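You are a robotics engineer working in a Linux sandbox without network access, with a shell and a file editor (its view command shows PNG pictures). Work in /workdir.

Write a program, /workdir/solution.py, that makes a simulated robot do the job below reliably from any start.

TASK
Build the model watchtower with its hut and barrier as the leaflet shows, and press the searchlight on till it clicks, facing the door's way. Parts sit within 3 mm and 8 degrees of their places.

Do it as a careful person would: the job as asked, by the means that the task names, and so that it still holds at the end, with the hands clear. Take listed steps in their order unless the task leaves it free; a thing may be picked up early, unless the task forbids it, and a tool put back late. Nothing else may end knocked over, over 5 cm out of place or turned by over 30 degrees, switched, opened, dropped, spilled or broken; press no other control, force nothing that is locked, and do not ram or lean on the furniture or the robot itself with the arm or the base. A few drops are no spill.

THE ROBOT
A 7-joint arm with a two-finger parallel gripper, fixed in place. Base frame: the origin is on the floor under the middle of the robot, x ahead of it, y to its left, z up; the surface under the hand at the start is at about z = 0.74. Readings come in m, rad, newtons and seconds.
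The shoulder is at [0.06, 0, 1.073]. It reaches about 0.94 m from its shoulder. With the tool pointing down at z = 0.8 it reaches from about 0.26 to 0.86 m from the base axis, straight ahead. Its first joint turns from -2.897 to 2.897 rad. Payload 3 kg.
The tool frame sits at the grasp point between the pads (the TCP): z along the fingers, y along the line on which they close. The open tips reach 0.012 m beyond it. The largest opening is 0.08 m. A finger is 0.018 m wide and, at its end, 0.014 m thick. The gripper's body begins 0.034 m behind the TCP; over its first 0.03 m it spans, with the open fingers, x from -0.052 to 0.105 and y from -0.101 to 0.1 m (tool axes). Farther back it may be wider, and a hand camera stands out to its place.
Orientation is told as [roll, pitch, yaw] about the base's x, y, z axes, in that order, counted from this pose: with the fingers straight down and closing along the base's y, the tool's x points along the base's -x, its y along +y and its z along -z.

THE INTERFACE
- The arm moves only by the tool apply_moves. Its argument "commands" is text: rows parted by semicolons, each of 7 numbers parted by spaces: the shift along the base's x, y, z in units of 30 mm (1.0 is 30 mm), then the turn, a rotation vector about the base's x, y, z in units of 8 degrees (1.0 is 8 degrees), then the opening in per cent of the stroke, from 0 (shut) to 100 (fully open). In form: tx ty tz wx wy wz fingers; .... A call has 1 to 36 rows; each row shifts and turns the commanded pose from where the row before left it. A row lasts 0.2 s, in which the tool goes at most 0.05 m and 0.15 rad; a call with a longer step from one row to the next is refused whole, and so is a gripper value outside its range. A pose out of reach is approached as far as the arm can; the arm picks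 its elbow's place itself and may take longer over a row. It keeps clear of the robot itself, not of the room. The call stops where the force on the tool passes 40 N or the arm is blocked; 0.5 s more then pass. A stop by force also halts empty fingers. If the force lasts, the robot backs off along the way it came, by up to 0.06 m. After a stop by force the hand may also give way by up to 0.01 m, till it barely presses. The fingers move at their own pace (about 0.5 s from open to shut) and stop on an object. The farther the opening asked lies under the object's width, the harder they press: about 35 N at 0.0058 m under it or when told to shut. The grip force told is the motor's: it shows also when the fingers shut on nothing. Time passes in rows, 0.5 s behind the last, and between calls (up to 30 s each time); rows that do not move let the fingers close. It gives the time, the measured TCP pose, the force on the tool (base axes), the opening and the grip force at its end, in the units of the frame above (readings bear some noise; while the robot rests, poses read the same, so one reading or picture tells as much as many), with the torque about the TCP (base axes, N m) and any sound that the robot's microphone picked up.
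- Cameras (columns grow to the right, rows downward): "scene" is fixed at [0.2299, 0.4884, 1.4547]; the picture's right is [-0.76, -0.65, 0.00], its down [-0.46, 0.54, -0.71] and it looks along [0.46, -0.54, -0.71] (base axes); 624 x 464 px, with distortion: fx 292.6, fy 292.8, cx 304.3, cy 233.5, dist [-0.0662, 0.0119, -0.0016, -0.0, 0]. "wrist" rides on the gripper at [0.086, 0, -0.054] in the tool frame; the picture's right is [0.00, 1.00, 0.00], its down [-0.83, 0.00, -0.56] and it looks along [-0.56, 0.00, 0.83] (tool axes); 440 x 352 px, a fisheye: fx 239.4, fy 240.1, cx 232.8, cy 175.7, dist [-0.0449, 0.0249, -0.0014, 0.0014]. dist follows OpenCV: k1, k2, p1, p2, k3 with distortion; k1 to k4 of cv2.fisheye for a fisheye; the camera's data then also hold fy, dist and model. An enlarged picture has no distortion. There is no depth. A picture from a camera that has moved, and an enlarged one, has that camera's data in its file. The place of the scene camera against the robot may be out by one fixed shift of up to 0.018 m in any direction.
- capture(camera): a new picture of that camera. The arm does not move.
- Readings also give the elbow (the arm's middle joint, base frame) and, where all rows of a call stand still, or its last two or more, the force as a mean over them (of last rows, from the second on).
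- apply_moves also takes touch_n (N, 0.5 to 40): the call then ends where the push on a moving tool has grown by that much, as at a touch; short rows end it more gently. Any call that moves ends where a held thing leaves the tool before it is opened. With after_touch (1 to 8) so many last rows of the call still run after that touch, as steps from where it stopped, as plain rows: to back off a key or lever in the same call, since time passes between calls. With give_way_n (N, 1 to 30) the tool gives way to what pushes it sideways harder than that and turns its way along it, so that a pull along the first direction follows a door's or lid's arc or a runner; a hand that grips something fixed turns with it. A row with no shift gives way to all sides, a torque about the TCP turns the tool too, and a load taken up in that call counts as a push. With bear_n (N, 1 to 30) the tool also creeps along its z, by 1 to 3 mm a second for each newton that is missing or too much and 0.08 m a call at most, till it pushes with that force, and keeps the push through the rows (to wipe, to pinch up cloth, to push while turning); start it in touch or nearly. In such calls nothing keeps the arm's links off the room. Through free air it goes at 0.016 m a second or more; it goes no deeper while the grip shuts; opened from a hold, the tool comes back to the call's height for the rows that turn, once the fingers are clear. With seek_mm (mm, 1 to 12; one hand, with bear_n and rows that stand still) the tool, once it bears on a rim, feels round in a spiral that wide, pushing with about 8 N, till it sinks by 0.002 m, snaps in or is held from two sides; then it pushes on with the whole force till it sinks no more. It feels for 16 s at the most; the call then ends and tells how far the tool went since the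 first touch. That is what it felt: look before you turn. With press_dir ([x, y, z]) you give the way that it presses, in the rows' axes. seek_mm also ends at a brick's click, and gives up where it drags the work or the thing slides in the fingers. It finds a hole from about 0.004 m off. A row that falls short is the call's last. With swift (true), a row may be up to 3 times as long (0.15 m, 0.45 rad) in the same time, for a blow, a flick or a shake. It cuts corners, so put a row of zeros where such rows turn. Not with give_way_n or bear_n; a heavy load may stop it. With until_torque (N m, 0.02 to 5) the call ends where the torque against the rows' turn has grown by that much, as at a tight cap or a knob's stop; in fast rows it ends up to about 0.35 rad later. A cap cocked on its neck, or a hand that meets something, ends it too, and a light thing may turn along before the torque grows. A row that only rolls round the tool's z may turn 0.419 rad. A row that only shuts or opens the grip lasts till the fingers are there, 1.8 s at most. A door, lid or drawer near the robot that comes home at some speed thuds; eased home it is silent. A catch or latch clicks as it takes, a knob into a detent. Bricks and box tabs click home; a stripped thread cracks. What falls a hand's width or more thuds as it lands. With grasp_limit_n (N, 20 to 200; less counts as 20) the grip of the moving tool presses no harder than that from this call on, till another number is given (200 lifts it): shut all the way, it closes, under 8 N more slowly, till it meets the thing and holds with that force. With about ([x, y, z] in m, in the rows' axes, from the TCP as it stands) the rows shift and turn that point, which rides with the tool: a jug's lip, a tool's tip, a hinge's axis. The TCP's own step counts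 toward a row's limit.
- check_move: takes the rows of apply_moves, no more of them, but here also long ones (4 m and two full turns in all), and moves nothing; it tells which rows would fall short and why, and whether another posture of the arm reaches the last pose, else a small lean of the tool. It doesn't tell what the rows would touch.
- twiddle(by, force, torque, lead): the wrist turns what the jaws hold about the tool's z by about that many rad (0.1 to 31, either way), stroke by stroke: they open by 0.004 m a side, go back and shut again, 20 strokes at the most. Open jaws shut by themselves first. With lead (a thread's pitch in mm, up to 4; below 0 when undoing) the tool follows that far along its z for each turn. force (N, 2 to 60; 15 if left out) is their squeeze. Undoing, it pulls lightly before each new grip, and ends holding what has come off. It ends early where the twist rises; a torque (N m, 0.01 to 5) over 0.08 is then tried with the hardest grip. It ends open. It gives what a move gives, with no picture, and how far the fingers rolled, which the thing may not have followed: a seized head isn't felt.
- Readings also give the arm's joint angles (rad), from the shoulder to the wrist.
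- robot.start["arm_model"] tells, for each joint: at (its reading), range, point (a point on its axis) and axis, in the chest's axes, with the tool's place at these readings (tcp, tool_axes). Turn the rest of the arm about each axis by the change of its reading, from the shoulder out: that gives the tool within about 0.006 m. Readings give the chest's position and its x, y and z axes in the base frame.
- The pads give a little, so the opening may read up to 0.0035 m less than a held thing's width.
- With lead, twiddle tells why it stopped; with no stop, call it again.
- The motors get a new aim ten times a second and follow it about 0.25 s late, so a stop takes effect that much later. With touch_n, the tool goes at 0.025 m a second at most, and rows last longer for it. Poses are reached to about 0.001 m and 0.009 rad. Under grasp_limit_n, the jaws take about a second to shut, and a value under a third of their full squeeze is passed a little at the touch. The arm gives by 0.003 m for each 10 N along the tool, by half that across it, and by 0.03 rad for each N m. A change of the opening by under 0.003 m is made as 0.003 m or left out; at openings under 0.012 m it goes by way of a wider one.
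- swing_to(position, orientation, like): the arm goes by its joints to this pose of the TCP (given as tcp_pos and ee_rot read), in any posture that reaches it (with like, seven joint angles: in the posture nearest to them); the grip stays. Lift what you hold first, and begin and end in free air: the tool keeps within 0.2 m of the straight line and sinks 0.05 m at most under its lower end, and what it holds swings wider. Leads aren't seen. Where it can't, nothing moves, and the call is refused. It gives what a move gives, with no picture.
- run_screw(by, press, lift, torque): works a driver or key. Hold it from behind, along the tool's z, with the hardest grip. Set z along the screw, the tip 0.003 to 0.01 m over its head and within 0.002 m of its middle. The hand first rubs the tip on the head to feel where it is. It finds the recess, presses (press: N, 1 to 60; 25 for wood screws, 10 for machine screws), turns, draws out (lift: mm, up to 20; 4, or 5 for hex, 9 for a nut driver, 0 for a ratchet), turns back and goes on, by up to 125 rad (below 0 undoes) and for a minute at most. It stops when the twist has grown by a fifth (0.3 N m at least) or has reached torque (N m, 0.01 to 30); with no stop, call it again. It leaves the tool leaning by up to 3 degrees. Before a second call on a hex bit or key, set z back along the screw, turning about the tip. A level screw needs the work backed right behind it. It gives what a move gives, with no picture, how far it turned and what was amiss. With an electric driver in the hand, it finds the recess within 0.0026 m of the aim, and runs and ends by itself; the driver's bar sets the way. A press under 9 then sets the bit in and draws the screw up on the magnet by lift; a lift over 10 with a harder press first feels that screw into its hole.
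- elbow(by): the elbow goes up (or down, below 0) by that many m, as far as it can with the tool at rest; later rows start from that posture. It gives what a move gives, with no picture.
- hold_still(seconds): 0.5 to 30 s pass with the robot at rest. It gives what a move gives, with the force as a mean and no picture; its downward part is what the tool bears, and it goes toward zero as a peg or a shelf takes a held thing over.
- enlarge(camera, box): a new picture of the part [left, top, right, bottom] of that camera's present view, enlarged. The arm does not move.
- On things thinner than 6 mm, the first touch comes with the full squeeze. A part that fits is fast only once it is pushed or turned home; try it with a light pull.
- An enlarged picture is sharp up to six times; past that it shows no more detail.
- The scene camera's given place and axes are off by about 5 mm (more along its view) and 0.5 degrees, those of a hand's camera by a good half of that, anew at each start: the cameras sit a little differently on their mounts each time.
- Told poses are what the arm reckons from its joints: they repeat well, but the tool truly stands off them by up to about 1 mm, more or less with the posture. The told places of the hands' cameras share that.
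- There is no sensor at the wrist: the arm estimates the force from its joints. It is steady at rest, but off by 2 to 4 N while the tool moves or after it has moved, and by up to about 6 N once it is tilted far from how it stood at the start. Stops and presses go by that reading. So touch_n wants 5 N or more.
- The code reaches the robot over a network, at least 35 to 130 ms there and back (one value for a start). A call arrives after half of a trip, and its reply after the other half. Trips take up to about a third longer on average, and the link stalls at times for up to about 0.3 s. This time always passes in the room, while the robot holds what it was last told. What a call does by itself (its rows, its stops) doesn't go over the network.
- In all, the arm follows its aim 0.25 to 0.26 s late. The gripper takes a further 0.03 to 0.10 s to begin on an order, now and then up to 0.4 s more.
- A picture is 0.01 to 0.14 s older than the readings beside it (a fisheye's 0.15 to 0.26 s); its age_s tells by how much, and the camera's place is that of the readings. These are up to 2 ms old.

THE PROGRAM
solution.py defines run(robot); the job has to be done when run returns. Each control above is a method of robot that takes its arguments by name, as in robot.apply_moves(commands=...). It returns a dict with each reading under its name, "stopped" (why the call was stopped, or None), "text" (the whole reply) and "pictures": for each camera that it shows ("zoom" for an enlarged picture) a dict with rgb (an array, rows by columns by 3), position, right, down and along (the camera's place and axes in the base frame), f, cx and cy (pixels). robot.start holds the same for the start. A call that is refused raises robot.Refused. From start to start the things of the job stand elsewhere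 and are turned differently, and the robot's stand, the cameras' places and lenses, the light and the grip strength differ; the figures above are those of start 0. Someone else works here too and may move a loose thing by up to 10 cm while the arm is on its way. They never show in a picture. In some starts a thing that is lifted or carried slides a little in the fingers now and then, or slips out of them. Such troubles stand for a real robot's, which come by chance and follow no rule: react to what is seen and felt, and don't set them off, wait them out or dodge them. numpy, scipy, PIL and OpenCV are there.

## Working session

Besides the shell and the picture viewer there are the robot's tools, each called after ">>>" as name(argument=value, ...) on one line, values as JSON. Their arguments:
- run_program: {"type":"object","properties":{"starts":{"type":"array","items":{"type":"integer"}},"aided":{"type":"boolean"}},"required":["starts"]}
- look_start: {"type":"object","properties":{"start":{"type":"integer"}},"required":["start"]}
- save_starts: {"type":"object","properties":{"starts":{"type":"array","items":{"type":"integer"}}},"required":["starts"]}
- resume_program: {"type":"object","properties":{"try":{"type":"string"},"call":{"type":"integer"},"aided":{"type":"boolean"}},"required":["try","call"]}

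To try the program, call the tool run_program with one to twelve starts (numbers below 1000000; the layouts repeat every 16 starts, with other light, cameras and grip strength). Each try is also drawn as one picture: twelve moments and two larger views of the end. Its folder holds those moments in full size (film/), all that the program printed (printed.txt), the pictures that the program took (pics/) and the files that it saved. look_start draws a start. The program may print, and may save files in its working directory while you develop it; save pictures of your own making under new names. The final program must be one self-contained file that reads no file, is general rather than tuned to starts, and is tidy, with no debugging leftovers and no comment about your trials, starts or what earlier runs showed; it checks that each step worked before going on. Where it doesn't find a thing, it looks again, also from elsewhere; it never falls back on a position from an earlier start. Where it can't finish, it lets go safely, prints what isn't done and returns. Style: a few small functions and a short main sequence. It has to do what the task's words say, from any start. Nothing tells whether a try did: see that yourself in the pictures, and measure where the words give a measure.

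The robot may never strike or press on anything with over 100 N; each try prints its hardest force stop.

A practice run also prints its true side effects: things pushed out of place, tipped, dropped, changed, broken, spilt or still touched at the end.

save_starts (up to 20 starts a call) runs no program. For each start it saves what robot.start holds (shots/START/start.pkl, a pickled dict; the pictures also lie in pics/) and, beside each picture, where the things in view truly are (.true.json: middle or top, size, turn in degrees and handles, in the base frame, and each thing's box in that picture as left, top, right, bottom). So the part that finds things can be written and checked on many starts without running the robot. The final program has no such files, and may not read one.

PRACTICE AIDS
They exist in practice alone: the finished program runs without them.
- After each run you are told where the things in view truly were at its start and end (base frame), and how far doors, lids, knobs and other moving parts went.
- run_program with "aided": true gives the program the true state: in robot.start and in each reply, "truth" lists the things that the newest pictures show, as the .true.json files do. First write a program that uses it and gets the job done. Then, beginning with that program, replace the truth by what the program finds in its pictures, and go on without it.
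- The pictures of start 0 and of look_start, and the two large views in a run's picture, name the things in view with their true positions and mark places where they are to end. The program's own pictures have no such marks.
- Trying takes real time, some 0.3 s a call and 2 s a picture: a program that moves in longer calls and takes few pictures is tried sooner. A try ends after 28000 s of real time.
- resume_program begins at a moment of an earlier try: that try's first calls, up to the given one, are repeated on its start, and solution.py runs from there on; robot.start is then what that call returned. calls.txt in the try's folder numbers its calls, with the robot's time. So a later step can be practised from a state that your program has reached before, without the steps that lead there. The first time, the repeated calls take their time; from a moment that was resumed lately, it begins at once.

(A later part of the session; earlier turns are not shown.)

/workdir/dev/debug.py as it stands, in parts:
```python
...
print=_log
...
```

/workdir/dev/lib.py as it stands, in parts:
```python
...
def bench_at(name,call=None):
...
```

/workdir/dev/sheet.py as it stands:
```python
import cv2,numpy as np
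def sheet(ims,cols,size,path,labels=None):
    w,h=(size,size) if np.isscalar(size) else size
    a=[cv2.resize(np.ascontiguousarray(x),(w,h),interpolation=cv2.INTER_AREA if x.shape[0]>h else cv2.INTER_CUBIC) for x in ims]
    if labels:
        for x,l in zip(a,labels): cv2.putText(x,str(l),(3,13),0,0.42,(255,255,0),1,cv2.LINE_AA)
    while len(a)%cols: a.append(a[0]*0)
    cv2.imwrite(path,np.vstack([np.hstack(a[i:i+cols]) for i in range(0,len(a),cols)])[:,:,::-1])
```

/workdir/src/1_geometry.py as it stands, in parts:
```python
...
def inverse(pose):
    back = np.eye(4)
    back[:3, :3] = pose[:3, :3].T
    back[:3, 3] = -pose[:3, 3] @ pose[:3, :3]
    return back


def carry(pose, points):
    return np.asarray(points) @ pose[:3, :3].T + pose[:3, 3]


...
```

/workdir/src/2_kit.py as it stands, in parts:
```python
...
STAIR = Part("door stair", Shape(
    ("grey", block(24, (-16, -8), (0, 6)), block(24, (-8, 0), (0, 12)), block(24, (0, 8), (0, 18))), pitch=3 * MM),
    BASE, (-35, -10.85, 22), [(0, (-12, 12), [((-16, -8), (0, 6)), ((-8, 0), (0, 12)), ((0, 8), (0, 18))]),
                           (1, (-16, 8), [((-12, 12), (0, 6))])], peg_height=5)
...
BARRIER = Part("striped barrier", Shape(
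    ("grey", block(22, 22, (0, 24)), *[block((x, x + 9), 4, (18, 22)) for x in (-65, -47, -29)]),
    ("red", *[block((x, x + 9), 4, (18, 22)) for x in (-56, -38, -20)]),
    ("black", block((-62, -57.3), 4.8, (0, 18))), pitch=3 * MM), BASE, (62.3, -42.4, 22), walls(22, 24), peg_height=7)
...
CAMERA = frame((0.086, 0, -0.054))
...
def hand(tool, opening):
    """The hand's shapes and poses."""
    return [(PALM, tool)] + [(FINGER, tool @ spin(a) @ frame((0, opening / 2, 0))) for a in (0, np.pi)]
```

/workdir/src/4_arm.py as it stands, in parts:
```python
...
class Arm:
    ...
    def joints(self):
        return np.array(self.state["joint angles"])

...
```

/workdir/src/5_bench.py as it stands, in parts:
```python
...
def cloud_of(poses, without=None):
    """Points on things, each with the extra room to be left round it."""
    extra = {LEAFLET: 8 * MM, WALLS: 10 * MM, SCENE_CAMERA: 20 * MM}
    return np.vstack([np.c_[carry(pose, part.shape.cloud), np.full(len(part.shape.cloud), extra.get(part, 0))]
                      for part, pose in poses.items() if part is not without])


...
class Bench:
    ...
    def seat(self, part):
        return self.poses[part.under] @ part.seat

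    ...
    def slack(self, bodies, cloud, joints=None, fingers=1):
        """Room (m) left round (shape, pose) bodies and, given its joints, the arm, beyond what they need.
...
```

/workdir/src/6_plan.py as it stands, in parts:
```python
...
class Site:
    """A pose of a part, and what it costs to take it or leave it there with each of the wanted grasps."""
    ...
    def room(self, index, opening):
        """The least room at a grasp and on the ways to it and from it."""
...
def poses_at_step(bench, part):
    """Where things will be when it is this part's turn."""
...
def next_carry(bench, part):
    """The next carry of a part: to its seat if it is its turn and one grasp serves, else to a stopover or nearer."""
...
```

```bash
cd /workdir; cat dev/lib.py dev/mk.sh dev/debug.py 2>/dev/null | head -330; ls dev runs | head -150
```

```text
import glob,sys,os,pickle,json,time
sys.path.insert(0,'/workdir/dev')
from sheet import sheet
for _f in sorted(glob.glob('/workdir/src/*.py')): exec(compile(open(_f).read(),_f,'exec'))
ALL={p.name:p for p in [BASE,LEAFLET]+STEPS}
def true_pose(t):
    p=ALL[t['name']]
    if p is LEAFLET: return frame(t['centre'][:2]+[TABLE])@spin(t['yaw']*DEG)@frame((0,-p.shape.middle[1],0))
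    if t['tilt']>30: return frame(t['centre'])@spin(t['yaw']*DEG)@frame(turn=(0,-np.pi/2,0))@frame(-p.shape.middle)
    return frame(t['centre'][:2]+[TABLE if t['foot_top_z'][0]<0.742 else t['foot_top_z'][0]])@spin(t['yaw']*DEG)@frame(-p.shape.middle*[1,1,0])
def truth_of(i):
    T={}
    for c in ['scene','wrist']:
        for t in json.load(open(f'/workdir/shots/{i%16}/pics/000_{c}.true.json'))['things']: T[t['name']]=t
    return T
def draw(v,items,k=1,col=(0,255,255)):
    im=cv2.resize(v.rgb.astype(np.uint8),None,fx=k,fy=k,interpolation=cv2.INTER_CUBIC)
    for sh,pose in items:
        _,px,al,ln=v.edges_of(sh,pose,screened=sh not in (PALM,FINGER))
        for p,a,l in zip(px,al,ln):
            if np.abs(p).max()<5000 and l<500: cv2.line(im,tuple((((p-a*l*.2+.5)*k-.5)*16).astype(int)),tuple((((p+a*l*.2+.5)*k-.5)*16).astype(int)),col,1,cv2.LINE_AA,4)
    return im

def run_dir(name): return sorted(glob.glob('/workdir/runs/'+name+'*'))[0]
def run_states(name): return pickle.load(open(run_dir(name)+'/states.pkl','rb'))
def run_views(name,mount=None):
    out={}
    if mount is None: mount=list(run_states(name)['states'].values())[-1]['mount']
    for f in sorted(glob.glob(run_dir(name)+'/pics/*zoom.png')):
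        j=json.load(open(f[:-4]+'.json')); out[int(os.path.basename(f).split('_')[0])]=(f,j,mount)
    return out
def load_view(e):
    f,j,mount=e; p={k:np.array(v) if isinstance(v,list) else v for k,v in j.items()}; p['rgb']=cv2.imread(f)[:,:,::-1]
    return View(p,mount)
def bench_at(name,call=None):
    d=run_states(name); s=d['states'][call or max(d['states'])]
    class R: start=d['start']
    b=Bench(R); A={p.name:p for p in STEPS+[BASE,LEAFLET,WALLS,SCENE_CAMERA]}|{'wall':WALLS}
    b.poses={A[n]:p for n,p in s['poses'].items()}; b.mount=s['mount']; b.built=[A[n] for n in s['built']]; b.lost={A[n]:p for n,p in s['lost'].items()}
    b.held=s['held'] and A[s['held']]; b.grasp=s['grasp']; b.span=s['span']
    t=b.arm.chain(s['joints'][None])[2][0]
    b.arm.state=dict(b.arm.state,**{'joint angles':s['joints'],'tcp_pos':t[:3,3],'ee_rot':Rotation.from_matrix((t@DOWN)[:3,:3]).as_euler('xyz'),'gripper_width':s['span'] if s['held'] else .08})
    if s['held']: b.arm.opening=s['span']-.01
    return b
np.set_printoptions(suppress=True,linewidth=200,precision=2)
#!/bin/bash
cd /workdir; cat src/*.py > solution.py; [ "$1" = final ] || cat dev/debug.py >> solution.py
python -c "import ast;ast.parse(open('solution.py').read())"
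# appended after the sources for practice runs: logs to log.txt and saves overlays
import sys as _sys, time as _time, pickle as _pickle, traceback as _tb
np.set_printoptions(suppress=True,linewidth=200,precision=1)
_IMS=[];_LAB=[];_B=[];_T={};_N=[0];_LOG=open('log.txt','w');_SUM=[];_VIEWS=[]
_print=print
def _log(*w): _print(*w,file=_LOG,flush=True)
print=_log
def _draw(v,sh,pose):
    im=v.rgb.astype(np.uint8).copy(); _,px,al,ln=v.edges_of(sh,pose)
    for p,a,l in zip(px,al,ln):
        if np.abs(p).max()<5000 and l<500: cv2.line(im,tuple(((p-a*l*.2)*16).astype(int)),tuple(((p+a*l*.2)*16).astype(int)),(0,255,255),1,cv2.LINE_AA,4)
    return cv2.imencode('.jpg',im)[1]
def _d(a,b):
    s,t=difference(a,b); return '%s %s'%(s/MM,t/DEG)
def _tr(p):
    t=_T.get(p.name); return '' if not t else 'T%s y%d t%d'%((np.array(t['centre'])*1000).astype(int),t['yaw'],t['tilt'])
def _state():
    b=_B[0]
    return dict(poses={p.name:q for p,q in b.poses.items()},mount=b.mount,built=[p.name for p in b.built],lost={p.name:q for p,q in b.lost.items()},held=b.held and b.held.name,grasp=b.grasp,span=b.span,joints=b.arm.joints)
_STATES={}
def note(tag,*w):
    b=_B[0]; pre='%d %.0fs %s'%(_N[0],b.arm.state['time'],tag)
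    if tag in('take','held','support','after','seen'):
        p,a,s,V=w
        if not V: return _log(pre,p.name,'no view')
        c,t=edge_support(p.shape,s,V)
        _log(pre,p.name,_d(a,s),'m%.2f/%.2f'%(c/(t+.01),t),*((carry(s,p.shape.middle)/MM,_tr(p)) if tag!='held' else ())); _IMS.append(_draw(V[-1],p.shape,s)); _LAB.append('%d %s %s'%(_N[0],tag,p.name))
    elif tag=='plan':
        p,c=w; _STATES[_N[0]]=_state()
        _log(pre,p.name,c and '%s grasp %s z%s x%s span%.0f open%.0f/%.0f goal%s up%.1f j3 %.1f/%.1f'%('FINAL' if c.final else 'DRAG' if c.dragged else 'STOP',c.grasp[:3,3]/MM,c.grasp[:3,2],c.grasp[:3,0],c.span/MM,c.taking/MM,c.leaving/MM,c.goal[:3,3]/MM,c.goal[2,2],c.postures[0][2],c.postures[1][2]),'cpu%.0f'%_time.process_time())
        if c and not c.final: _SUM.append(('drag:' if c.dragged else 'stop:')+p.name.split()[-1])
    elif tag=='grip': _log(pre,'%.1f'%(w[1]/MM),w[2]['gripper_force'],w[2]['contact_force'])
    elif tag=='aim': _log(pre,w[1][0]/MM,w[1][1]/DEG)
    elif tag=='down': _log(pre,'T' if 'asked' in str(w[1]) else str(w[1])[:40],w[2][0]/MM,w[2][1]/DEG,w[3]['contact_force'])
    elif tag=='survey':
        _log(pre,'mount',_d(np.eye(4),b.mount),'missing',[p.name for p in STEPS if p not in b.poses])
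    else:
        _log(pre,*w)
        if tag=='TROUBLE':
            _SUM.append('#%d %s'%(_N[0],str(w[0])[:60])); _STATES[_N[0]]=_state()
            if sum(x[0]=='#' for x in _SUM)>=7: raise SystemError('dev limit')
_KNOWN={'stopped','text','time','tcp_pos','ee_rot','contact_force','torque','gripper_width','gripper_force','joint angles','elbow','chest position','chest axes','pictures','truth'}
class _Robot:
    def __init__(s,r): s.r=r; s.start=r.start; s.Refused=r.Refused
    def __getattr__(s,n):
        f=getattr(s.r,n)
        def g(**k):
            _N[0]+=1
            if _N[0]>1200: raise SystemError('dev calls')
            try: out=f(**k)
            except s.Refused as e: _log('  #%d'%_N[0],n,'REFUSED',str(e)[:200],k,_B[0].arm.joints.tolist()); raise
            if n=='swing_to' and np.abs(np.array(k['like'])-out['joint angles']).max()>.2: _log('  ~%d'%_N[0],'like',np.array(k['like']),'got',np.array(out['joint angles']),'from',_B[0].arm.joints)
            if n=='apply_moves':
                a=_B[0].arm; q=np.array(out['joint angles']); e=a.solve(a.chain(q[None])[2],a.joints)[0][0]
                if np.abs(e-q).max()>.25: _log('  ~%d'%_N[0],'rows expected',e,'got',q,'from',a.joints)
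            tr=out.get('truth') or []
            for t in (tr['things'] if isinstance(tr,dict) else tr): _T[t['name']]=t
            extra={k:v for k,v in out.items() if k not in _KNOWN and not any(x in k for x in ('times;','joints allow','mean force'))}
            extra={k:v for k,v in extra.items() if 'stop' not in k}; st=str(out.get('stopped'))
            if extra or st!='None' and 'as was asked' not in st: _log('  #%d'%_N[0],n,st[:90],extra or '')
            return out
        return g
_run=run; _init=Bench.__init__
def _new(self,robot): _init(self,robot); _B[:]=[self]
Bench.__init__=_new
def run(robot):
    t=_time.process_time()
    try: _run(_Robot(robot))
    except Exception: _log(_tb.format_exc()); _SUM.append('EXC '+_tb.format_exc().strip().splitlines()[-1][:100])
    finally:
        _print('cpu %.0f'%(_time.process_time()-t),'built',len(_B[0].built)-1,_SUM)
        _STATES[_N[0]]=_state()
        _pickle.dump((_IMS,_LAB),open('ims.pkl','wb')); _pickle.dump(dict(states=_STATES,start=robot.start,truth=_T),open('states.pkl','wb'))
dev:
__pycache__
d1.py
debug.py
e1.py
e2.py
e3.py
e4.py
e5.py
ed.py
fake.py
fitdims.py
ims.py
lib.py
mini.py
mk.sh
p1.py
p2.py
p3.py
pv.py
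q1.py
q10.py
q11.py
q12.py
q13.py
q14.py
q15.py
q16.py
q2.py
q3.py
q4.py
q5.py
q6.py
q7.py
q8.py
q9.py
r1.py
r2.py
rectp.py
resume.py
resume.txt
s1.py
sh.py
sheet.py
v1.py
v10.py
v11.py
v2.py
v3.py
v4.py
v5.py
v6.py
v7.py
v8.py
v9.py
x_door.py
x_one.py
x_probe.py
x_when.py

runs:
018_start48
018_start49
018_start50
018_start52
019_start54
019_start64
019_start66
019_start68
020_start56
020_start57
020_start82
020_start84
021_start101
021_start103
021_start106
021_start97
021_start98
021_start99
022_start103
023_start103
024_start107
024_start108
024_start109
024_start110
024_start111
024_start122
025_start107
```

```bash
cd /workdir; grep -n "" runs/024_start107/log.txt | sed -n 1,200p | grep -n -i -E "stair|slit|base" | head -60; ls runs/024_start107 runs/024_start107/film; sed -n 195,232p runs/024_start107/calls.txt | cut -c1-220
```

```text
8:8:124 216s support tower base [-0.3 -0.7 -0.1] [0.1 0.2 0. ] m0.82/2.07 [729.8 181.8 755.1] T[729 183 755] y-90 t0
10:10:126 220s support tower base [-0.6  0.7  0.4] [-0.   0.   0.1] m0.91/0.57 [729.2 182.4 755.4] T[729 183 755] y-90 t0
18:18:142 245s support tower base [-0.8  0.7 -0.6] [ 0.1 -0.1 -0.1] m0.86/2.02 [729.2 183.2 754.6] T[728 183 755] y-90 t0
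20:20:144 248s support tower base [0.2 0.2 0.7] [-0.1 -0.   0. ] m0.92/1.54 [729.4 183.4 755.4] T[728 183 755] y-90 t0
35:35:170 303s plan slit storey FINAL grasp [ 0.   0.  25.7] z[ 0.  0. -1.] x[-0. -1.  0.] span44 open60/60 goal[750.  217.5 814. ] up1.0 j3 0.0/0.0 cpu69
36:36:174 311s take slit storey [-0.  -1.5  0.2] [0.  0.  0.2] m0.83/0.52 [565.4 451.2 763.2] T[563 452 763] y146 t0
38:38:181 321s held slit storey [0.4 1.1 0.3] [-0.5  0.1  0.1] m0.82/0.45
40:40:183 324s held slit storey [0.  0.3 0.2] [ 0.2  0.1 -0.1] m0.86/0.44
44:44:188 331s after slit storey [-0.  -0.1  0.7] [ 0.3 -0.  -0.3] m0.88/0.52 [750.  217.3 837.7] T[748 218 837] y90 t0
45:45:188 331s plan door stair FINAL grasp [ 0.  -5.5 19.5] z[-0.   0.3 -0.9] x[-0.   0.9  0.3] span24 open40/40 goal[719.2 217.5 762. ] up1.0 j3 0.7/0.7 cpu74
46:46:194 344s take door stair [-1.5  1.  -0. ] [-0. -0. -0.] m0.88/0.17 [752.7 467.3 749. ] T[751 467 749] y-28 t0
48:48:203 357s held door stair [-0.1  0.2  0.1] [0.  0.4 0. ] m0.84/0.13
49:49:203 357s support tower base [ 0.5  0.8 -1. ] [-0.2 -0.   0.2] m0.84/1.49 [730.5 183.4 754.1] T[728 183 755] y-90 t0
50:50:205 361s support tower base [-0.  0.  0.] [ 0. -0.  0.] m0.47/0.02 [730.4 183.4 754. ] T[728 183 755] y-90 t0
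53:53:208 364s support tower base [-0.  0.  0.] [ 0. -0.  0.] m0.45/0.02 [730.4 183.4 754. ] T[728 183 755] y-90 t0
56:56:211 368s support tower base [ 0.  -0.2 -0. ] [-0.   0.  -0.2] m0.39/0.01 [730.4 183.2 754. ] T[728 183 755] y-90 t0
59:59:214 371s support tower base [ 0.  -0.2 -0. ] [-0.   0.  -0.1] m0.45/0.02 [730.4 183.2 754. ] T[729 183 755] y-90 t0
62:62:217 375s support tower base [-0.   0.1  0. ] [ 0.  -0.   0.1] m0.34/0.02 [730.4 183.5 754. ] T[729 183 755] y-90 t0
65:65:220 378s support tower base [ 0.  -0.1 -0. ] [-0.   0.  -0.1] m0.37/0.02 [730.4 183.3 754. ] T[729 183 755] y-90 t0
68:68:223 382s support tower base [ 0. -0. -0.] [-0.  0. -0.] m0.01/0.01 [730.4 183.4 754. ] T[729 183 755] y-90 t0
71:71:228 388s held door stair [ 0.5 -0.1  0.3] [-0.1 -0.4 -0.1] m0.82/0.14
72:72:228 388s support tower base [ 0.7  0.4 -0.2] [ 0.1  0.  -0.3] m0.49/1.48 [730.7 182.9 754.9] T[733 184 755] y-91 t0
73:73:230 392s support tower base [-0.   0.6  0. ] [ 0.  -0.   0.3] m0.68/0.02 [730.7 183.4 755. ] T[733 184 755] y-91 t0
76:76:233 395s support tower base [0.  0.2 0. ] [ 0.  -0.   0.1] m0.69/0.02 [730.7 183.1 755. ] T[733 184 755] y-91 t0
79:79:236 399s support tower base [-0.   0.7  0. ] [ 0.  -0.   0.4] m0.69/0.02 [730.7 183.6 755. ] T[733 184 755] y-91 t0
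82:82:239 402s support tower base [0.  0.4 0. ] [ 0.  -0.   0.2] m0.68/0.02 [730.7 183.3 755. ] T[733 184 755] y-91 t0
85:85:242 406s support tower base [0.  0.2 0. ] [ 0.  -0.   0.1] m0.62/0.02 [730.7 183.1 755. ] T[733 184 755] y-91 t0
88:88:245 410s support tower base [-0.   0.6  0. ] [ 0.  -0.   0.3] m0.69/0.02 [730.7 183.5 755. ] T[733 184 755] y-91 t0
91:91:248 413s support tower base [0.  0.3 0. ] [ 0.  -0.   0.2] m0.53/0.01 [730.7 183.2 755. ] T[733 184 755] y-91 t0
94:94:253 420s held door stair [0.1 0.1 0.2] [ 0.  -0.4  0. ] m0.83/0.14
95:95:253 420s support tower base [0.5 0.6 0.4] [0.3 0.2 0.1] m0.48/1.57 [730.5 183.1 755.5] T[732 184 755] y-91 t0
96:96:255 424s support tower base [-0.  -0.2 -0. ] [-0.   0.  -0.2] m0.68/0.02 [730.5 182.8 755.7] T[732 184 755] y-91 t0
99:99:258 427s support tower base [-0.  -0.2 -0. ] [-0.   0.  -0.1] m0.68/0.02 [730.5 182.8 755.7] T[732 184 755] y-91 t0
102:102:261 431s support tower base [-0.  -0.1 -0. ] [-0.   0.  -0.1] m0.62/0.02 [730.5 182.9 755.7] T[732 184 755] y-91 t0
105:105:264 435s support tower base [-0.  -0.1 -0. ] [-0.   0.  -0.1] m0.76/0.03 [730.5 183.  755.7] T[732 184 755] y-91 t0
108:108:267 439s support tower base [-0.  0.  0.] [ 0.  0. -0.] m0.68/0.02 [730.5 183.  755.7] T[732 184 755] y-91 t0
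111:111:270 442s support tower base [ 0. -0. -0.] [-0.  0. -0.] m0.69/0.02 [730.5 183.  755.7] T[732 184 755] y-91 t0
114:114:273 446s support tower base [ 0. -0. -0.] [-0.  0. -0.] m0.53/0.01 [730.5 183.  755.7] T[732 184 755] y-91 t0
117:117:278 454s after door stair [0. 0. 0.] [0. 0. 0.] m0.00/0.00 [715.2 217.5 771. ] T[717 219 771] y-90 t0
118:118:283 462s after door stair [-0.2  0.1 -1.8] [-0.  -0.   0.4] m0.58/0.21 [715.  217.6 769.2] T[717 219 771] y-90 t0
123:123:294 480s support slit storey [ 0.  -0.7 -0.5] [0.  0.  0.3] m0.37/0.55 [750.1 216.8 836.5] T[817 220 773] y180 t135
125:125:296 483s support slit storey [-0.1  0.5  0.1] [-0.   0.  -0.4] m0.44/0.20 [749.9 217.3 836.6] T[817 220 773] y180 t135
134:134:314 510s seen tower base [ 3.1 -0.1  0.5] [ 0.  -0.1 -0.6] m0.91/2.14 [733.1 182.4 755.6] T[732 184 755] y-90 t0
135:135:315 510s after door stair [-1.   1.1  0.8] [1.2 0.5 1.1] m0.68/0.29 [714.3 218.3 771.8] T[718 219 771] y-90 t0
136:136:316 510s after slit storey [ 0.2  0.6 -0.4] [ 1.5 -0.1 -0.1] m0.33/0.48 [750.2 217.5 836.6] T[817 220 773] y180 t135
137:137:318 512s after slit storey [-1.   0.5  0.9] [ 1.3  0.  -0.2] m0.30/1.01 [749.  217.5 837.8] T[817 220 773] y180 t135
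138:138:321 516s after slit storey [-0.4  0.2 -0.1] [ 0.7  0.1 -0.7] m0.30/1.50 [749.6 217.4 836.9] T[817 220 773] y180 t135
139:139:325 523s after slit storey [-0.2  0.5 -0.3] [ 1.1  0.2 -0.3] m0.31/2.06 [749.9 217.5 836.7] T[817 220 773] y180 t135
145:145:379 622s seen slit storey [0. 0. 0.] [0. 0. 0.] m0.67/0.60 [756.  219.1 796.3] T[817 220 773] y180 t135
151:151:386 632s plan slit storey FINAL grasp [ 0.  0. 32.] z[ 0.  0. -1.] x[-0.  1.  0.] span44 open60/60 goal[750.  217.5 814. ] up1.0 j3 0.0/0.0 cpu112
152:152:389 639s take slit storey [-0.8 -0.9  0. ] [ 0.2  1.1 -0.4] m0.90/0.14 [753.3 217.3 798.2] T[817 220 773] y180 t135
154:154:396 648s held slit storey [-0.7  0.3  1.6] [ 0.1 -0.1 -0.1] m0.73/0.46
156:156:398 651s held slit storey [-0.3  0.  -0.1] [ 0.1 -0.1 -0.1] m0.78/0.46
160:160:403 658s after slit storey [-0.   0.  -0.1] [-0.1  0.4  0.5] m0.40/0.49 [750.1 217.6 836.9] T[817 220 773] y180 t135
161:161:405 660s after slit storey [ 0.2 -0.1 -0.6] [-0.4 -1.4  0.6] m0.35/0.89 [749.7 217.5 836.4] T[817 220 773] y180 t135
162:162:408 665s after slit storey [-0.1 -0.2 -0.5] [-0.8  0.5 -0.6] m0.30/1.46 [750.2 217.6 836.5] T[817 220 773] y180 t135
163:163:412 672s after slit storey [ 0.   0.1 -0.6] [-0.1 -0.   0.4] m0.32/1.96 [750.  217.7 836.4] T[817 220 773] y180 t135
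164:164:412 672s TROUBLE the slit storey does not sit where it should
165:165:Trying anew: the slit storey does not sit where it should.
166:166:415 676s seen tower base [ 2.7 -0.   0.5] [ 0.  -0.  -0.5] m0.91/2.16 [732.7 182.5 755.6] T[732 184 755] y-90 t0
runs/024_start107:
calls.txt
film
film.png
ims.pkl
log.txt
pics
printed.txt
solution.py
states.pkl

runs/024_start107/film:
00_0s.png
01_47s.png
02_101s.png
03_149s.png
04_236s.png
05_388s.png
06_592s.png
07_782s.png
08_970s.png
09_1136s.png
10_1410s.png
11_1713s.png
195 344.8 s apply_moves
196 348.4 s apply_moves
197 349.4 s apply_moves
198 350.8 s apply_moves
199 352.6 s swing_to
200 354.3 s swing_to
201 356.0 s swing_to
202 357.0 s swing_to
203 357.1 s enlarge
204 360.8 s apply_moves
205 360.9 s enlarge
206 363.2 s apply_moves
207 364.2 s apply_moves
208 364.3 s enlarge
209 366.9 s apply_moves
210 367.8 s apply_moves
211 367.9 s enlarge
212 370.3 s apply_moves
213 371.3 s apply_moves
214 371.4 s enlarge
215 373.8 s apply_moves
216 374.8 s apply_moves
217 374.9 s enlarge
218 377.2 s apply_moves
219 378.2 s apply_moves
220 378.3 s enlarge
221 380.8 s apply_moves
222 381.8 s apply_moves
223 382.0 s enlarge
224 384.8 s apply_moves
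225 385.8 s apply_moves
226 387.6 s apply_moves
227 388.5 s swing_to
228 388.6 s enlarge
229 392.1 s apply_moves
230 392.2 s enlarge
231 394.5 s apply_moves
232 395.4 s apply_moves
```

```bash
cd /workdir; sed -n 49,72p runs/024_start107/log.txt; cat dev/pv.py; cat > tmp/a1.py <<'E'
import sys; sys.path.insert(0,'/workdir/dev')
from lib import *
b=bench_at('024_start107',188); b.surveys=1
plan=next_carry(b,STAIR)
tool=plan.goal@plan.grasp
print(plan.grasp, 'eye',(tool@CAMERA)[:3,3]*1000)
cloud=cloud_of(b.obstacles,STAIR)
for sh,pose in hand(tool,plan.leaving):
    for k,(c,h) in enumerate(sh.solids):
        loc=carry(inverse(pose),cloud[:,:3]); d=(loc@h.equations[:,:3].T+h.equations[:,3]).max(1)
        i=d.argmin(); print(k,round(d.min()*1000,1),loc[i]*1000, carry(inverse(CAMERA),loc[i])*1000)
E
OMP_NUM_THREADS=1 python tmp/a1.py
```

```text
203 357s support tower base [ 0.5  0.8 -1. ] [-0.2 -0.   0.2] m0.84/1.49 [730.5 183.4 754.1] T[728 183 755] y-90 t0
205 361s support tower base [-0.  0.  0.] [ 0. -0.  0.] m0.47/0.02 [730.4 183.4 754. ] T[728 183 755] y-90 t0
205 361s aim [-0.2  0.4 -0.5] [-0.2 -0.1  0.2]
206 363s down T [ 0.2 -0.1  4.3] [-0.2 -0.2  0.3] [-0.2, -0.4, 0.0]
208 364s support tower base [-0.  0.  0.] [ 0. -0.  0.] m0.45/0.02 [730.4 183.4 754. ] T[728 183 755] y-90 t0
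208 364s aim [-1.5  0.1  0.5] [ 0.2  0.2 -0.3]
209 367s down T [0.3 0.5 4.8] [-0.2 -0.2 -0.2] [0.0, -1.2, 0.9]
211 368s support tower base [ 0.  -0.2 -0. ] [-0.   0.  -0.2] m0.39/0.01 [730.4 183.2 754. ] T[728 183 755] y-90 t0
211 368s aim [3.6 0.2 0.1] [0.2 0.2 0.2]
212 370s down T [-0.3  0.4  4.8] [ 0.3  0.1 -0.2] [0.6, -0.4, -1.4]
214 371s support tower base [ 0.  -0.2 -0. ] [-0.   0.  -0.1] m0.45/0.02 [730.4 183.2 754. ] T[729 183 755] y-90 t0
214 371s aim [-1.3 -1.7  0.2] [-0.3 -0.2  0.2]
215 374s down T [0.6 0.7 4.5] [-0.2 -0.1  0.4] [1.7, -0.3, -1.0]
217 375s support tower base [-0.   0.1  0. ] [ 0.  -0.   0.1] m0.34/0.02 [730.4 183.5 754. ] T[729 183 755] y-90 t0
217 375s aim [-0.6  2.4  0.4] [ 0.2  0.1 -0.4]
218 377s down T [ 0.4 -1.3  4.8] [ 0.3  0.2 -0.2] [0.8, -0.9, -0.3]
220 378s support tower base [ 0.  -0.1 -0. ] [-0.   0.  -0.1] m0.37/0.02 [730.4 183.3 754. ] T[729 183 755] y-90 t0
220 378s aim [-3.  -0.6 -0. ] [-0.3 -0.2  0.2]
221 381s down T [-0.2  0.4  5.7] [-0.1 -0.3 -0.1] [0.8, -1.6, 0.4]
223 382s support tower base [ 0. -0. -0.] [-0.  0. -0.] m0.01/0.01 [730.4 183.4 754. ] T[729 183 755] y-90 t0
223 382s aim [ 6.2 -0.4  0.3] [0.1 0.3 0.1]
224 385s down T [-0.8  0.3  4.7] [-0.   0.3  0.3] [-2.6, -2.3, 1.0]
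228 388s held door stair [ 0.5 -0.1  0.3] [-0.1 -0.4 -0.1] m0.82/0.14
228 388s support tower base [ 0.7  0.4 -0.2] [ 0.1  0.  -0.3] m0.49/1.48 [730.7 182.9 754.9] T[733 184 755] y-91 t0
from lib import *
n=sys.argv[1]; lo,hi=int(sys.argv[2]),int(sys.argv[3]); kind=sys.argv[4] if len(sys.argv)>4 else 'wrist'
calls=[int(l.split()[0]) for l in open(run_dir(n)+'/calls.txt') if 'enlarge' in l]
ks=sorted(run_views(n)); m=list(zip(calls,ks))
a=max(k for c,k in m if c<=lo); b=min(k for c,k in m if c>=hi); c_of={k:c for c,k in m}
fs=[f for f in sorted(glob.glob(run_dir(n)+'/pics/*.png'),key=lambda f:int(os.path.basename(f).split('_')[0])) if a<=int(os.path.basename(f).split('_')[0])<=b and any(k in f for k in kind.split(','))]
print(len(fs)); fs=fs[::max(1,len(fs)//16)]
L=[os.path.basename(f)[:-4]+' c%s'%c_of.get(int(os.path.basename(f).split('_')[0]),'') for f in fs]
sheet([cv2.imread(f)[:,:,::-1] for f in fs],4,(380,300),'/workdir/tmp_ims.png',L)
[[-0.    1.   -0.    0.  ]
 [ 0.94  0.    0.34 -0.01]
 [ 0.34  0.   -0.94  0.02]
 [ 0.    0.    0.    1.  ]] eye [776.01 217.48 861.66]
0 5.2 [ 29.9    4.77 -40.19] [ 4.77 38.73 42.87]
1 41.5 [16.52  3.3  -3.59] [ 3.3  29.31 80.68]
2 22.0 [ 48.32 -13.5  -65.95] [-13.5   37.91  11.21]
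3 44.0 [ 48.32 -13.5  -65.95] [-13.5   37.91  11.21]
4 7.6 [ 73.69  13.5  -56.72] [13.5  11.72  4.65]
5 11.0 [ 73.69  13.5  -56.72] [13.5  11.72  4.65]
0 1.8 [10.24  2.   13.84] [ 2.   24.76 98.64]
1 7.5 [15.71  2.   -1.2 ] [ 2.   28.65 83.12]
2 10.7 [ 21.18   2.   -16.24] [ 2.   32.54 67.6 ]
0 1.8 [-10.24   2.    13.84] [  2.    41.71 110.1 ]
1 7.5 [-15.71   2.    -1.2 ] [  2.    54.67 100.72]
2 10.4 [-20.93   1.97 -15.55] [ 1.97 67.03 91.76]
```

```bash
cd /workdir; cat > tmp/a1.py <<'E'
import sys; sys.path.insert(0,'/workdir/dev')
from lib import *
b=bench_at('024_start107',188); b.surveys=1
part=STAIR
poses=poses_at_step(b,part); later=cloud_of(poses,part)
src=Site(b,part,b.poses[part],cloud_of(b.obstacles,part)); seat=Site(b,part,poses[part.under]@part.seat,later)
G=src.grasps
print({p.name:(q[:3,3]*1000).round() for p,q in b.poses.items()})
for f in np.unique(G.families):
    idx=np.flatnonzero(G.families==f)
    if not np.isfinite(seat.strain[idx]).any(): continue
    t=G.tools[idx[0]]
    ss=src.strain[idx].min(); st=seat.strain[idx].min()
    rs=max(src.room(i,G.spans[i]+.016) for i in idx[:40]) if np.isfinite(ss) else -1
    rt=max(seat.room(i,G.spans[i]+.016) for i in idx[:40])
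    print(f,'z',t[:3,2],'x',t[:3,0],'strain %.1f %.1f room %.1f %.1f'%(ss,st,rs*1000,rt*1000),seat.joints[idx[0]])
E
OMP_NUM_THREADS=1 python tmp/a1.py
```

```text
{'scene camera': array([ 404.,  490., 1451.]), 'tower base': array([730., 183., 740.]), 'leaflet': array([835., 164., 742.]), 'walls': array([835., 164., 742.]), 'lookout cabin': array([762., 354., 740.]), 'window storey': array([601.,  91., 740.]), 'striped barrier': array([498.,  27., 740.]), 'tower ledge': array([530., 338., 740.]), 'railed roof': array([706.,  16., 740.]), 'door stair': array([756., 470., 740.]), 'searchlight': array([ 670., -159.,  750.]), 'sentry hut': array([758., 134., 762.]), 'door storey': array([750., 217., 762.]), 'pointed roof': array([758., 134., 804.]), 'slit storey': array([750., 217., 814.])}
16 z [ 0.   -0.34 -0.94] x [-0.    0.94 -0.34] strain inf 0.2 room -1000.0 -32.4 [ 0.29  1.08  0.    1.11  0.1   1.3  -2.89]
17 z [ 0.   -0.17 -0.98] x [-0.    0.98 -0.17] strain inf 0.0 room -1000.0 -32.4 [ 0.31  0.94  0.    1.38  0.06  0.99 -2.87]
18 z [ 0.  0. -1.] x [-0.  1.  0.] strain inf 0.0 room -1000.0 -20.5 [ 0.32  0.86  0.    1.57 -0.    0.71 -2.82]
19 z [-0.    0.17 -0.98] x [-0.    0.98  0.17] strain inf 0.0 room -1000.0 -8.4 [ 0.32  0.81  0.    1.72 -0.13  0.45 -2.71]
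20 z [-0.    0.34 -0.94] x [-0.    0.94  0.34] strain 1.5 0.5 room 2.6 -2.0 [-0.32  0.99  0.7   1.71 -1.34  0.59 -1.96]
21 z [-0.    0.5  -0.87] x [-0.    0.87  0.5 ] strain 1.9 0.8 room 0.4 -2.9 [-0.34  0.99  0.7   1.75 -1.71  0.54 -1.64]
22 z [-0.    0.64 -0.77] x [-0.    0.77  0.64] strain 1.0 1.1 room -1.5 -2.4 [-0.34  0.99  0.7   1.77 -2.08  0.56 -1.32]
23 z [-0.    0.77 -0.64] x [-0.    0.64  0.77] strain 1.4 1.5 room -6.3 -2.8 [-0.33  0.98  0.7   1.81 -2.39  0.66 -1.03]
24 z [-0.    0.87 -0.5 ] x [-0.    0.5   0.87] strain inf 1.6 room -1000.0 -2.9 [ 0.35  0.8   0.    1.79 -2.55  0.55 -0.34]
25 z [-0.    0.94 -0.34] x [-0.    0.34  0.94] strain inf 2.4 room -1000.0 -9.3 [0. 0. 0. 0. 0. 0. 0.]
50 z [ 0.    0.64 -0.77] x [-0.   -0.77 -0.64] strain inf 1.1 room -1000.0 -3.4 [-0.34  0.99  0.7   1.77 -2.08  0.56  1.82]
51 z [ 0.    0.5  -0.87] x [-0.   -0.87 -0.5 ] strain 0.4 0.8 room 0.4 -10.2 [-0.34  0.99  0.7   1.74 -1.71  0.54  1.5 ]
52 z [ 0.    0.34 -0.94] x [-0.   -0.94 -0.34] strain 0.2 0.5 room 2.6 -14.7 [-0.32  0.99  0.7   1.71 -1.34  0.59  1.18]
53 z [ 0.    0.17 -0.98] x [-0.   -0.98 -0.17] strain inf 0.0 room -1000.0 -9.9 [ 0.32  0.81  0.    1.72 -0.12  0.45  0.43]
54 z [ 0.  0. -1.] x [-0. -1.  0.] strain inf 0.0 room -1000.0 -20.5 [0.32 0.86 0.   1.57 0.   0.71 0.32]
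55 z [-0.   -0.17 -0.98] x [-0.   -0.98  0.17] strain inf 0.0 room -1000.0 -32.4 [0.31 0.94 0.   1.38 0.06 0.99 0.27]
56 z [-0.   -0.34 -0.94] x [-0.   -0.94  0.34] strain inf 0.2 room -1000.0 -32.4 [0.29 1.08 0.   1.11 0.1  1.3  0.25]
86 z [ 0.64  0.   -0.77] x [-0.77  0.   -0.64] strain inf 1.9 room -1000.0 -14.4 [0. 0. 0. 0. 0. 0. 0.]
87 z [ 0.5   0.   -0.87] x [-0.87  0.   -0.5 ] strain inf 1.2 room -1000.0 -21.9 [ 1.17  1.51 -1.2   1.29  0.84  1.24  1.68]
88 z [ 0.34  0.   -0.94] x [-0.94  0.   -0.34] strain inf 0.5 room -1000.0 -29.4 [ 0.92  1.1  -0.7   1.43  0.38  0.95  1.81]
89 z [ 0.17  0.   -0.98] x [-0.98  0.   -0.17] strain inf 0.4 room -1000.0 -32.5 [ 0.91  1.07 -0.7   1.5   0.59  0.89  1.65]
90 z [ 0.  0. -1.] x [-1.  0.  0.] strain inf 0.4 room -1000.0 -32.3 [ 0.89  1.04 -0.7   1.54  0.82  0.87  1.46]
91 z [-0.17  0.   -0.98] x [-0.98  0.    0.17] strain inf 0.0 room -1000.0 -32.3 [0.3  0.85 0.   1.63 0.28 0.63 1.64]
92 z [-0.34  0.   -0.94] x [-0.94  0.    0.34] strain inf 0.2 room -1000.0 -29.3 [0.28 0.85 0.   1.64 0.58 0.64 1.38]
93 z [-0.5   0.   -0.87] x [-0.87  0.    0.5 ] strain inf 0.4 room -1000.0 -21.7 [0.25 0.86 0.   1.63 0.84 0.71 1.15]
94 z [-0.64  0.   -0.77] x [-0.77  0.    0.64] strain inf 0.7 room -1000.0 -15.8 [0.21 0.88 0.   1.61 1.05 0.81 0.97]
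95 z [-0.77  0.   -0.64] x [-0.64  0.    0.77] strain inf 1.1 room -1000.0 -24.4 [0.16 0.91 0.   1.58 1.21 0.94 0.83]
96 z [-0.87  0.   -0.5 ] x [-0.5   0.    0.87] strain inf 1.6 room -1000.0 -32.5 [0.12 0.96 0.   1.55 1.33 1.09 0.73]
97 z [-0.94  0.   -0.34] x [-0.34  0.    0.94] strain inf 2.2 room -1000.0 -32.5 [0. 0. 0. 0. 0. 0. 0.]
122 z [-0.64  0.   -0.77] x [ 0.77 -0.   -0.64] strain inf 0.7 room -1000.0 -16.8 [0. 0. 0. 0. 0. 0. 0.]
123 z [-0.5   0.   -0.87] x [ 0.87 -0.   -0.5 ] strain inf 0.4 room -1000.0 -21.7 [ 0.25  0.86  0.    1.63  0.84  0.71 -1.99]
124 z [-0.34  0.   -0.94] x [ 0.94 -0.   -0.34] strain inf 0.2 room -1000.0 -29.3 [ 0.28  0.85  0.    1.64  0.58  0.64 -1.76]
125 z [-0.17  0.   -0.98] x [ 0.98 -0.   -0.17] strain inf 0.0 room -1000.0 -32.3 [ 0.3   0.85  0.    1.63  0.28  0.63 -1.5 ]
126 z [ 0.  0. -1.] x [ 1. -0.  0.] strain inf 0.0 room -1000.0 -32.3 [ 0.32  0.86  0.    1.59  0.    0.69 -1.25]
127 z [ 0.17 -0.   -0.98] x [ 0.98 -0.    0.17] strain inf 0.0 room -1000.0 -32.5 [ 0.35  0.89  0.    1.52 -0.23  0.81 -1.06]
128 z [ 0.34 -0.   -0.94] x [ 0.94 -0.    0.34] strain inf 0.2 room -1000.0 -29.4 [ 0.39  0.94  0.    1.43 -0.4   0.96 -0.92]
129 z [ 0.5  -0.   -0.87] x [ 0.87 -0.    0.5 ] strain inf 0.4 room -1000.0 -21.9 [ 0.43  1.    0.    1.32 -0.53  1.12 -0.84]
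130 z [ 0.64 -0.   -0.77] x [ 0.77 -0.    0.64] strain inf 0.7 room -1000.0 -14.4 [ 0.47  1.09  0.    1.18 -0.63  1.3  -0.79]
131 z [ 0.77 -0.   -0.64] x [ 0.64 -0.    0.77] strain inf 1.1 room -1000.0 -8.1 [ 0.51  1.2   0.    1.01 -0.73  1.49 -0.78]
```

```bash
cd /workdir; cat dev/p3.py; echo ------; cat dev/fake.py | head -70; for r in 019_start54 019_start64 020_start56 020_start57 020_start84 021_start101 021_start103 021_start97 021_start98 021_start99 024_start108 024_start109 024_start110 024_start122; do echo $r $(grep "plan door stair FINAL" runs/$r/log.txt | cut -d' ' -f7-26) downs $(awk '/plan door stair FINAL/{f=1} /after door stair/{f=0} f&&/down/{n++} END{print n}' runs/$r/log.txt); done
```

```text
from fake import *
np.set_printoptions(suppress=True,linewidth=200,precision=2)
def upto(i,part):
    b=fake_bench(i)
    for p in STEPS[:STEPS.index(part)]: b.poses[p]=b.poses[p.under]@p.seat
    return b
def why(b,p,pose,n=6):
    s=Site(b,p,pose,b.cloud([p])); G=s.grasps; best={}
    for f in np.unique(G.families[s.strain<np.inf]):
      for i in np.flatnonzero((G.families==f)&(s.strain<np.inf))[::3]:
        tool=s.tools[i]; r=[]
        for sh,q in hand(tool,G.spans[i]+6*MM):
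            near=s.cloud[np.linalg.norm(s.cloud[:,:3]-tool[:3,3],axis=1)<(.25 if sh is PALM else .08)]
            r.append(min((-sh.depth(carry(inverse(q),near[:,:3]))-near[:,3]).min(),carry(q,sh.corners)[:,2].min()-TABLE)-(4*MM if sh is PALM else 1.5*MM))
        r.append((cdist(b.arm.link_balls(s.joints[i]),s.cloud[:,:3])-s.cloud[:,3]).min()-.075)
        if f not in best or min(r)>min(best[f][0]): best[f]=(r,G.tools[i][:3,3],s.joints[i],s.room(i,G.spans[i]+6*MM))
        if min(r)<-.025: break
    for f in sorted(best,key=lambda f:-min(best[f][0]))[:n]: print(f//72,f//36%2,f%36*10-180,(np.array(best[f][0])/MM).round(1),(best[f][1]/MM).round(1),best[f][2],round(best[f][3]/MM,1))
if __name__=='__main__':
    b=upto(12,STAIR); why(b,STAIR,b.poses[BASE]@STAIR.seat)
    q=b.poses[BASE]@STAIR.seat
    for t in range(10,70,10):
        print(t,*b.arm.postures([q@frame((0,-.007,.016))@spin(-np.pi/2)@frame(turn=(0,t*DEG,0))@DOWN]))
    b=upto(1,HUT); q=b.poses[HUT]
    for k in range(4):
      for t in (-50,-40,-30,30,40,50):
        tool=q@frame((0,0,.03))@spin(k*np.pi/2)@frame(turn=(0,t*DEG,0))@DOWN
        j,e=b.arm.postures([tool,backed(tool),raised(tool,.04)])
        if e.max()>-1: print(k,t,j[0],e)
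------
from lib import *
LEAF={}
def fake_bench(i,seed=0):
    class R: start=pickle.load(open(f'/workdir/shots/{i}/start.pkl','rb'))
    b=Bench(R); T=truth_of(i); rng=np.random.default_rng(seed)
    for n,t in T.items():
        if n in ALL:
            if n=='searchlight': b.poses[LAMP]=frame(t['centre'][:2]+[TABLE])@spin(rng.uniform(0,6.28))@LAMP.rests[rng.choice([1,4])]
            elif n=='leaflet': b.poses[LEAFLET]=b.poses[WALLS]=true_pose(t)@frame((0,-.025,0))
            else: b.poses[ALL[n]]=true_pose(t)

    return b
019_start54 grasp [ 0. -5.5 19.5] z[-0. 0.3 -0.9] x[-0. 0.9 0.3] span24 open40/40 goal[551.2 downs 1
019_start64 grasp [ 0. -5.5 19.5] z[-0. 0.3 -0.9] x[-0. 0.9 0.3] span24 open40/40 goal[646.9 downs 1
020_start56 grasp [ 0. -5.5 19.5] z[-0. 0.3 -0.9] x[-0. 0.9 0.3] span24 open40/40 goal[589.2 downs 5
020_start57 grasp [ 0. -5.5 19.5] z[-0. 0.3 -0.9] x[-0. 0.9 0.3] span24 open40/40 goal[525.7 downs 1
020_start84 grasp [ 0. -5.5 19.5] z[-0. 0.3 -0.9] x[-0. 0.9 0.3] span24 open40/40 goal[276.9 downs 7
021_start101 grasp [ 0. -5.5 19.5] z[-0. 0.3 -0.9] x[-0. 0.9 0.3] span24 open40/40 goal[561.6 downs 2
021_start103 grasp [ 0. -7. 19.5] z[-0. 0.5 -0.9] x[-0. 0.9 0.5] span24 open40/40 downs 1
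021_start97 grasp [ 0. -5.5 19.5] z[-0. 0.3 -0.9] x[-0. 0.9 0.3] span24 open40/40 goal[ downs 1
021_start98 grasp [ 0. -5.5 19.5] z[-0. 0.3 -0.9] x[-0. 0.9 0.3] span24 open40/40 goal[444.9 downs 2
021_start99 grasp [ 0. -7. 18.] z[-0. 0.3 -0.9] x[-0. 0.9 0.3] span24 open40/40 goal[642.8 155.4 downs 1
024_start108 grasp [ 0. -5.5 19.5] z[-0. 0.3 -0.9] x[-0. 0.9 0.3] span24 open40/40 goal[496.8 downs 2
024_start109 grasp [ 0. -5.5 19.5] z[-0. 0.3 -0.9] x[-0. 0.9 0.3] span24 open40/40 goal[365.7 downs 1
024_start110 grasp [ 0. -7. 18.] z[-0. 0.3 -0.9] x[-0. 0.9 0.3] span24 open40/40 goal[666.2 127.5 downs 5
024_start122 grasp [ 0. -7. 18.] z[-0. 0.3 -0.9] x[-0. 0.9 0.3] span24 open40/40 goal[559. downs 1
```

```bash
cd /workdir; grep -l seek_mm -r dev tmp runs/*/solution.py 2>/dev/null | head; cat dev/resume.py dev/x_probe.py | head -80; for r in runs/0{19,20,21,24}*; do echo -n "$(basename $r): "; awk '/ plan /{if(n>1)printf "%s:%d ",nm,n; n=0; nm=$5} / down /{n++} END{if(n>1)printf "%s:%d",nm,n; print ""}' $r/log.txt; done
```

```text
def _resumed(robot):
    import glob
    name,call=open('/workdir/dev/resume.txt').read().split()[:2]
    d=_pickle.load(open(glob.glob('/workdir/runs/'+name+'*')[0]+'/states.pkl','rb')); s=d['states'][int(call)]
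    r=_Robot(robot); now=r.start; r.start=d['start']; b=Bench(r); _N[0]=int(call)
    A={p.name:p for p in STEPS+[BASE,LEAFLET,WALLS,SCENE_CAMERA]}|{'wall':WALLS}
    b.arm.state=now; b.arm.opening=min(STROKE,b.arm.width+0.001) if not s['held'] else s['span']-0.01
    b.poses={A[n]:p for n,p in s['poses'].items()}; b.mount=s['mount']; b.built=[A[n] for n in s['built']]; b.lost={A[n]:p for n,p in s['lost'].items()}
    b.surveys=1; b.held=s['held'] and A[s['held']]; b.grasp=s['grasp']; b.span=s['span']
    return b,d['start']
def run(robot):
    b,start=_resumed(robot)
    try: _go(b)
    except Exception: _log(_tb.format_exc()); _SUM.append('EXC '+_tb.format_exc()[-120:])
    finally:
        _print('built',len(b.built)-1,_SUM)
        _STATES[_N[0]]=_state()
        _pickle.dump((_IMS,_LAB),open('ims.pkl','wb')); _pickle.dump(dict(states=_STATES,start=start,truth=_T),open('states.pkl','wb'))
def _go(b): build(b)
def _go(b):
    arm=b.arm; part=LAMP
    for p in STEPS[:-1]: b.poses[p]=b.poses[p.under]@p.seat
    b.lose(LAMP,b.middle(LAMP)); advance(b)
    plan=next_carry(b,part); note('plan',part,plan); take(b,part,plan); g0=b.grasp
    hover=part.peg_height+3*MM
    approach(b, raised(plan.goal, hover) @ b.grasp, plan.postures[1])
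    goal=line_up(b,plan,plan.goal,STANDING)
    above = raised(goal, hover + 8 * MM) @ b.grasp
    arm.follow([backed(above, 0.02), above, raised(above, -8 * MM)], stride=5 * MM, touch_n=12)
    goal=line_up(b,plan,goal,STANDING/3)
    for dx,dy in [(0,3),(0,-3),(3,0),(-3,0),(0,2),(0,-2),(2,0),(-2,0),(0,1),(0,-1),(1,0),(-1,0),(0,0)]:
        tool=goal@frame((dx*MM,dy*MM,0))@b.grasp
        arm.follow([raised(tool,hover-1*MM)],stride=3*MM); arm.follow([raised(tool,hover-1*MM)])
        st=arm.follow([raised(tool,-2*MM)],stride=1*MM,touch_n=7)
        _log('probe',dx,dy,bool(st),(inverse(goal)@arm.tool@inverse(b.grasp))[:3,3]/MM,arm.state['contact_force'])
        if arm.tool[2,3]-tool[2,3]<2*MM: break
        arm.follow([raised(arm.tool,hover-(arm.tool[2,3]-tool[2,3]))],stride=3*MM)
    else:
        goal=line_up(b,plan,goal,STANDING/3); tool=goal@b.grasp; arm.follow([raised(tool,hover-1*MM)])
        for k in range(20):
            arm.follow([raised(arm.tool,-1*MM)]); s=arm.robot.hold_still(seconds=0.5)
            _log('step',(inverse(goal)@arm.tool@inverse(b.grasp))[:3,3]/MM,s['contact_force'])
            if s['contact_force'][2]>28: break
    line_up(b,plan,goal,STANDING/3)
019_start54: 
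019_start64: FINAL:3
019_start66: 
019_start68: 
020_start56: stair:5 
020_start57: 
020_start82: 
020_start84: stair:7 
021_start101: stair:2 
021_start103: barrier:4 
021_start106: 
021_start97: barrier:2 
021_start98: stair:2 
021_start99: barrier:7 roof:2 FINAL:3
024_start107: stair:21 storey:2 
024_start108: stair:2 FINAL:3
024_start109: barrier:5 
024_start110: storey:5 stair:5 
024_start111: 
024_start122: barrier:3 
```

```bash
cd /workdir; cat > tmp/a1.py <<'E'
import sys; sys.path.insert(0,'/workdir/dev')
from lib import *
b=bench_at('024_start107',188); b.surveys=1
for part,fams in ((STAIR,(20,21,22,23,24,49,50,51,52)),(BARRIER,None)):
  poses=poses_at_step(b,part); later=cloud_of(poses,part)
  seat=Site(b,part,poses[part.under]@part.seat,later); G=seat.grasps
  for f in fams or np.unique(G.families[np.isfinite(seat.strain)]):
    out=[]
    for i in np.flatnonzero(G.families==f)[:150]:
        H=hand(seat.tools[i],G.spans[i]+.010)
        out.append((b.slack(H[:1],seat.cloud)*1000,b.slack(H[1:],seat.cloud)*1000,G.costs[i],i))
    out=np.array(out)
    if not len(out): continue
    ok=out[(out[:,1]>0.2)&(out[:,0]>0)]
    if len(ok):
        for o in (ok[ok[:,2].argmin()],ok[ok[:,1].argmax()]):
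            t=G.tools[int(o[3])]; print(part.name,f,t[:3,2],t[:3,0],t[:3,3]*1000,'palm %.1f finger %.1f cost %.1f'%tuple(o[:3]),len(ok))
E
OMP_NUM_THREADS=1 python tmp/a1.py
```

```text
striped barrier 92 [-0.34  0.   -0.94] [-0.94  0.    0.34] [ 3.67  0.   25.17] palm 0.4 finger 3.5 cost 1.2 13
striped barrier 92 [-0.34  0.   -0.94] [-0.94  0.    0.34] [ 3.67  0.   25.17] palm 0.4 finger 3.5 cost 1.2 13
striped barrier 93 [-0.5   0.   -0.87] [-0.87  0.    0.5 ] [ 1.83  0.   21.5 ] palm 1.0 finger 3.5 cost 0.4 34
striped barrier 93 [-0.5   0.   -0.87] [-0.87  0.    0.5 ] [ 1.83  0.   21.5 ] palm 1.0 finger 3.5 cost 0.4 34
striped barrier 94 [-0.64  0.   -0.77] [-0.77  0.    0.64] [ 0.    0.   19.67] palm 1.3 finger 2.4 cost 0.1 43
striped barrier 94 [-0.64  0.   -0.77] [-0.77  0.    0.64] [ 0.   0.  21.5] palm 2.7 finger 3.5 cost 0.3 43
striped barrier 95 [-0.77  0.   -0.64] [-0.64  0.    0.77] [ 0.    0.   17.83] palm 1.1 finger 1.2 cost 0.0 45
striped barrier 95 [-0.77  0.   -0.64] [-0.64  0.    0.77] [ 0.   0.  21.5] palm 3.9 finger 3.5 cost 0.3 45
striped barrier 96 [-0.87  0.   -0.5 ] [-0.5   0.    0.87] [-1.83  0.   25.17] palm 0.1 finger 3.5 cost 1.1 5
striped barrier 96 [-0.87  0.   -0.5 ] [-0.5   0.    0.87] [ 0.  0. 27.] palm 0.7 finger 3.5 cost 1.3 5
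striped barrier 123 [-0.5   0.   -0.87] [ 0.87 -0.   -0.5 ] [ 1.83  0.   21.5 ] palm 1.0 finger 3.5 cost 0.4 34
striped barrier 123 [-0.5   0.   -0.87] [ 0.87 -0.   -0.5 ] [ 1.83  0.   21.5 ] palm 1.0 finger 3.5 cost 0.4 34
striped barrier 124 [-0.34  0.   -0.94] [ 0.94 -0.   -0.34] [ 3.67  0.   25.17] palm 0.4 finger 3.5 cost 1.2 13
striped barrier 124 [-0.34  0.   -0.94] [ 0.94 -0.   -0.34] [ 3.67  0.   25.17] palm 0.4 finger 3.5 cost 1.2 13
```

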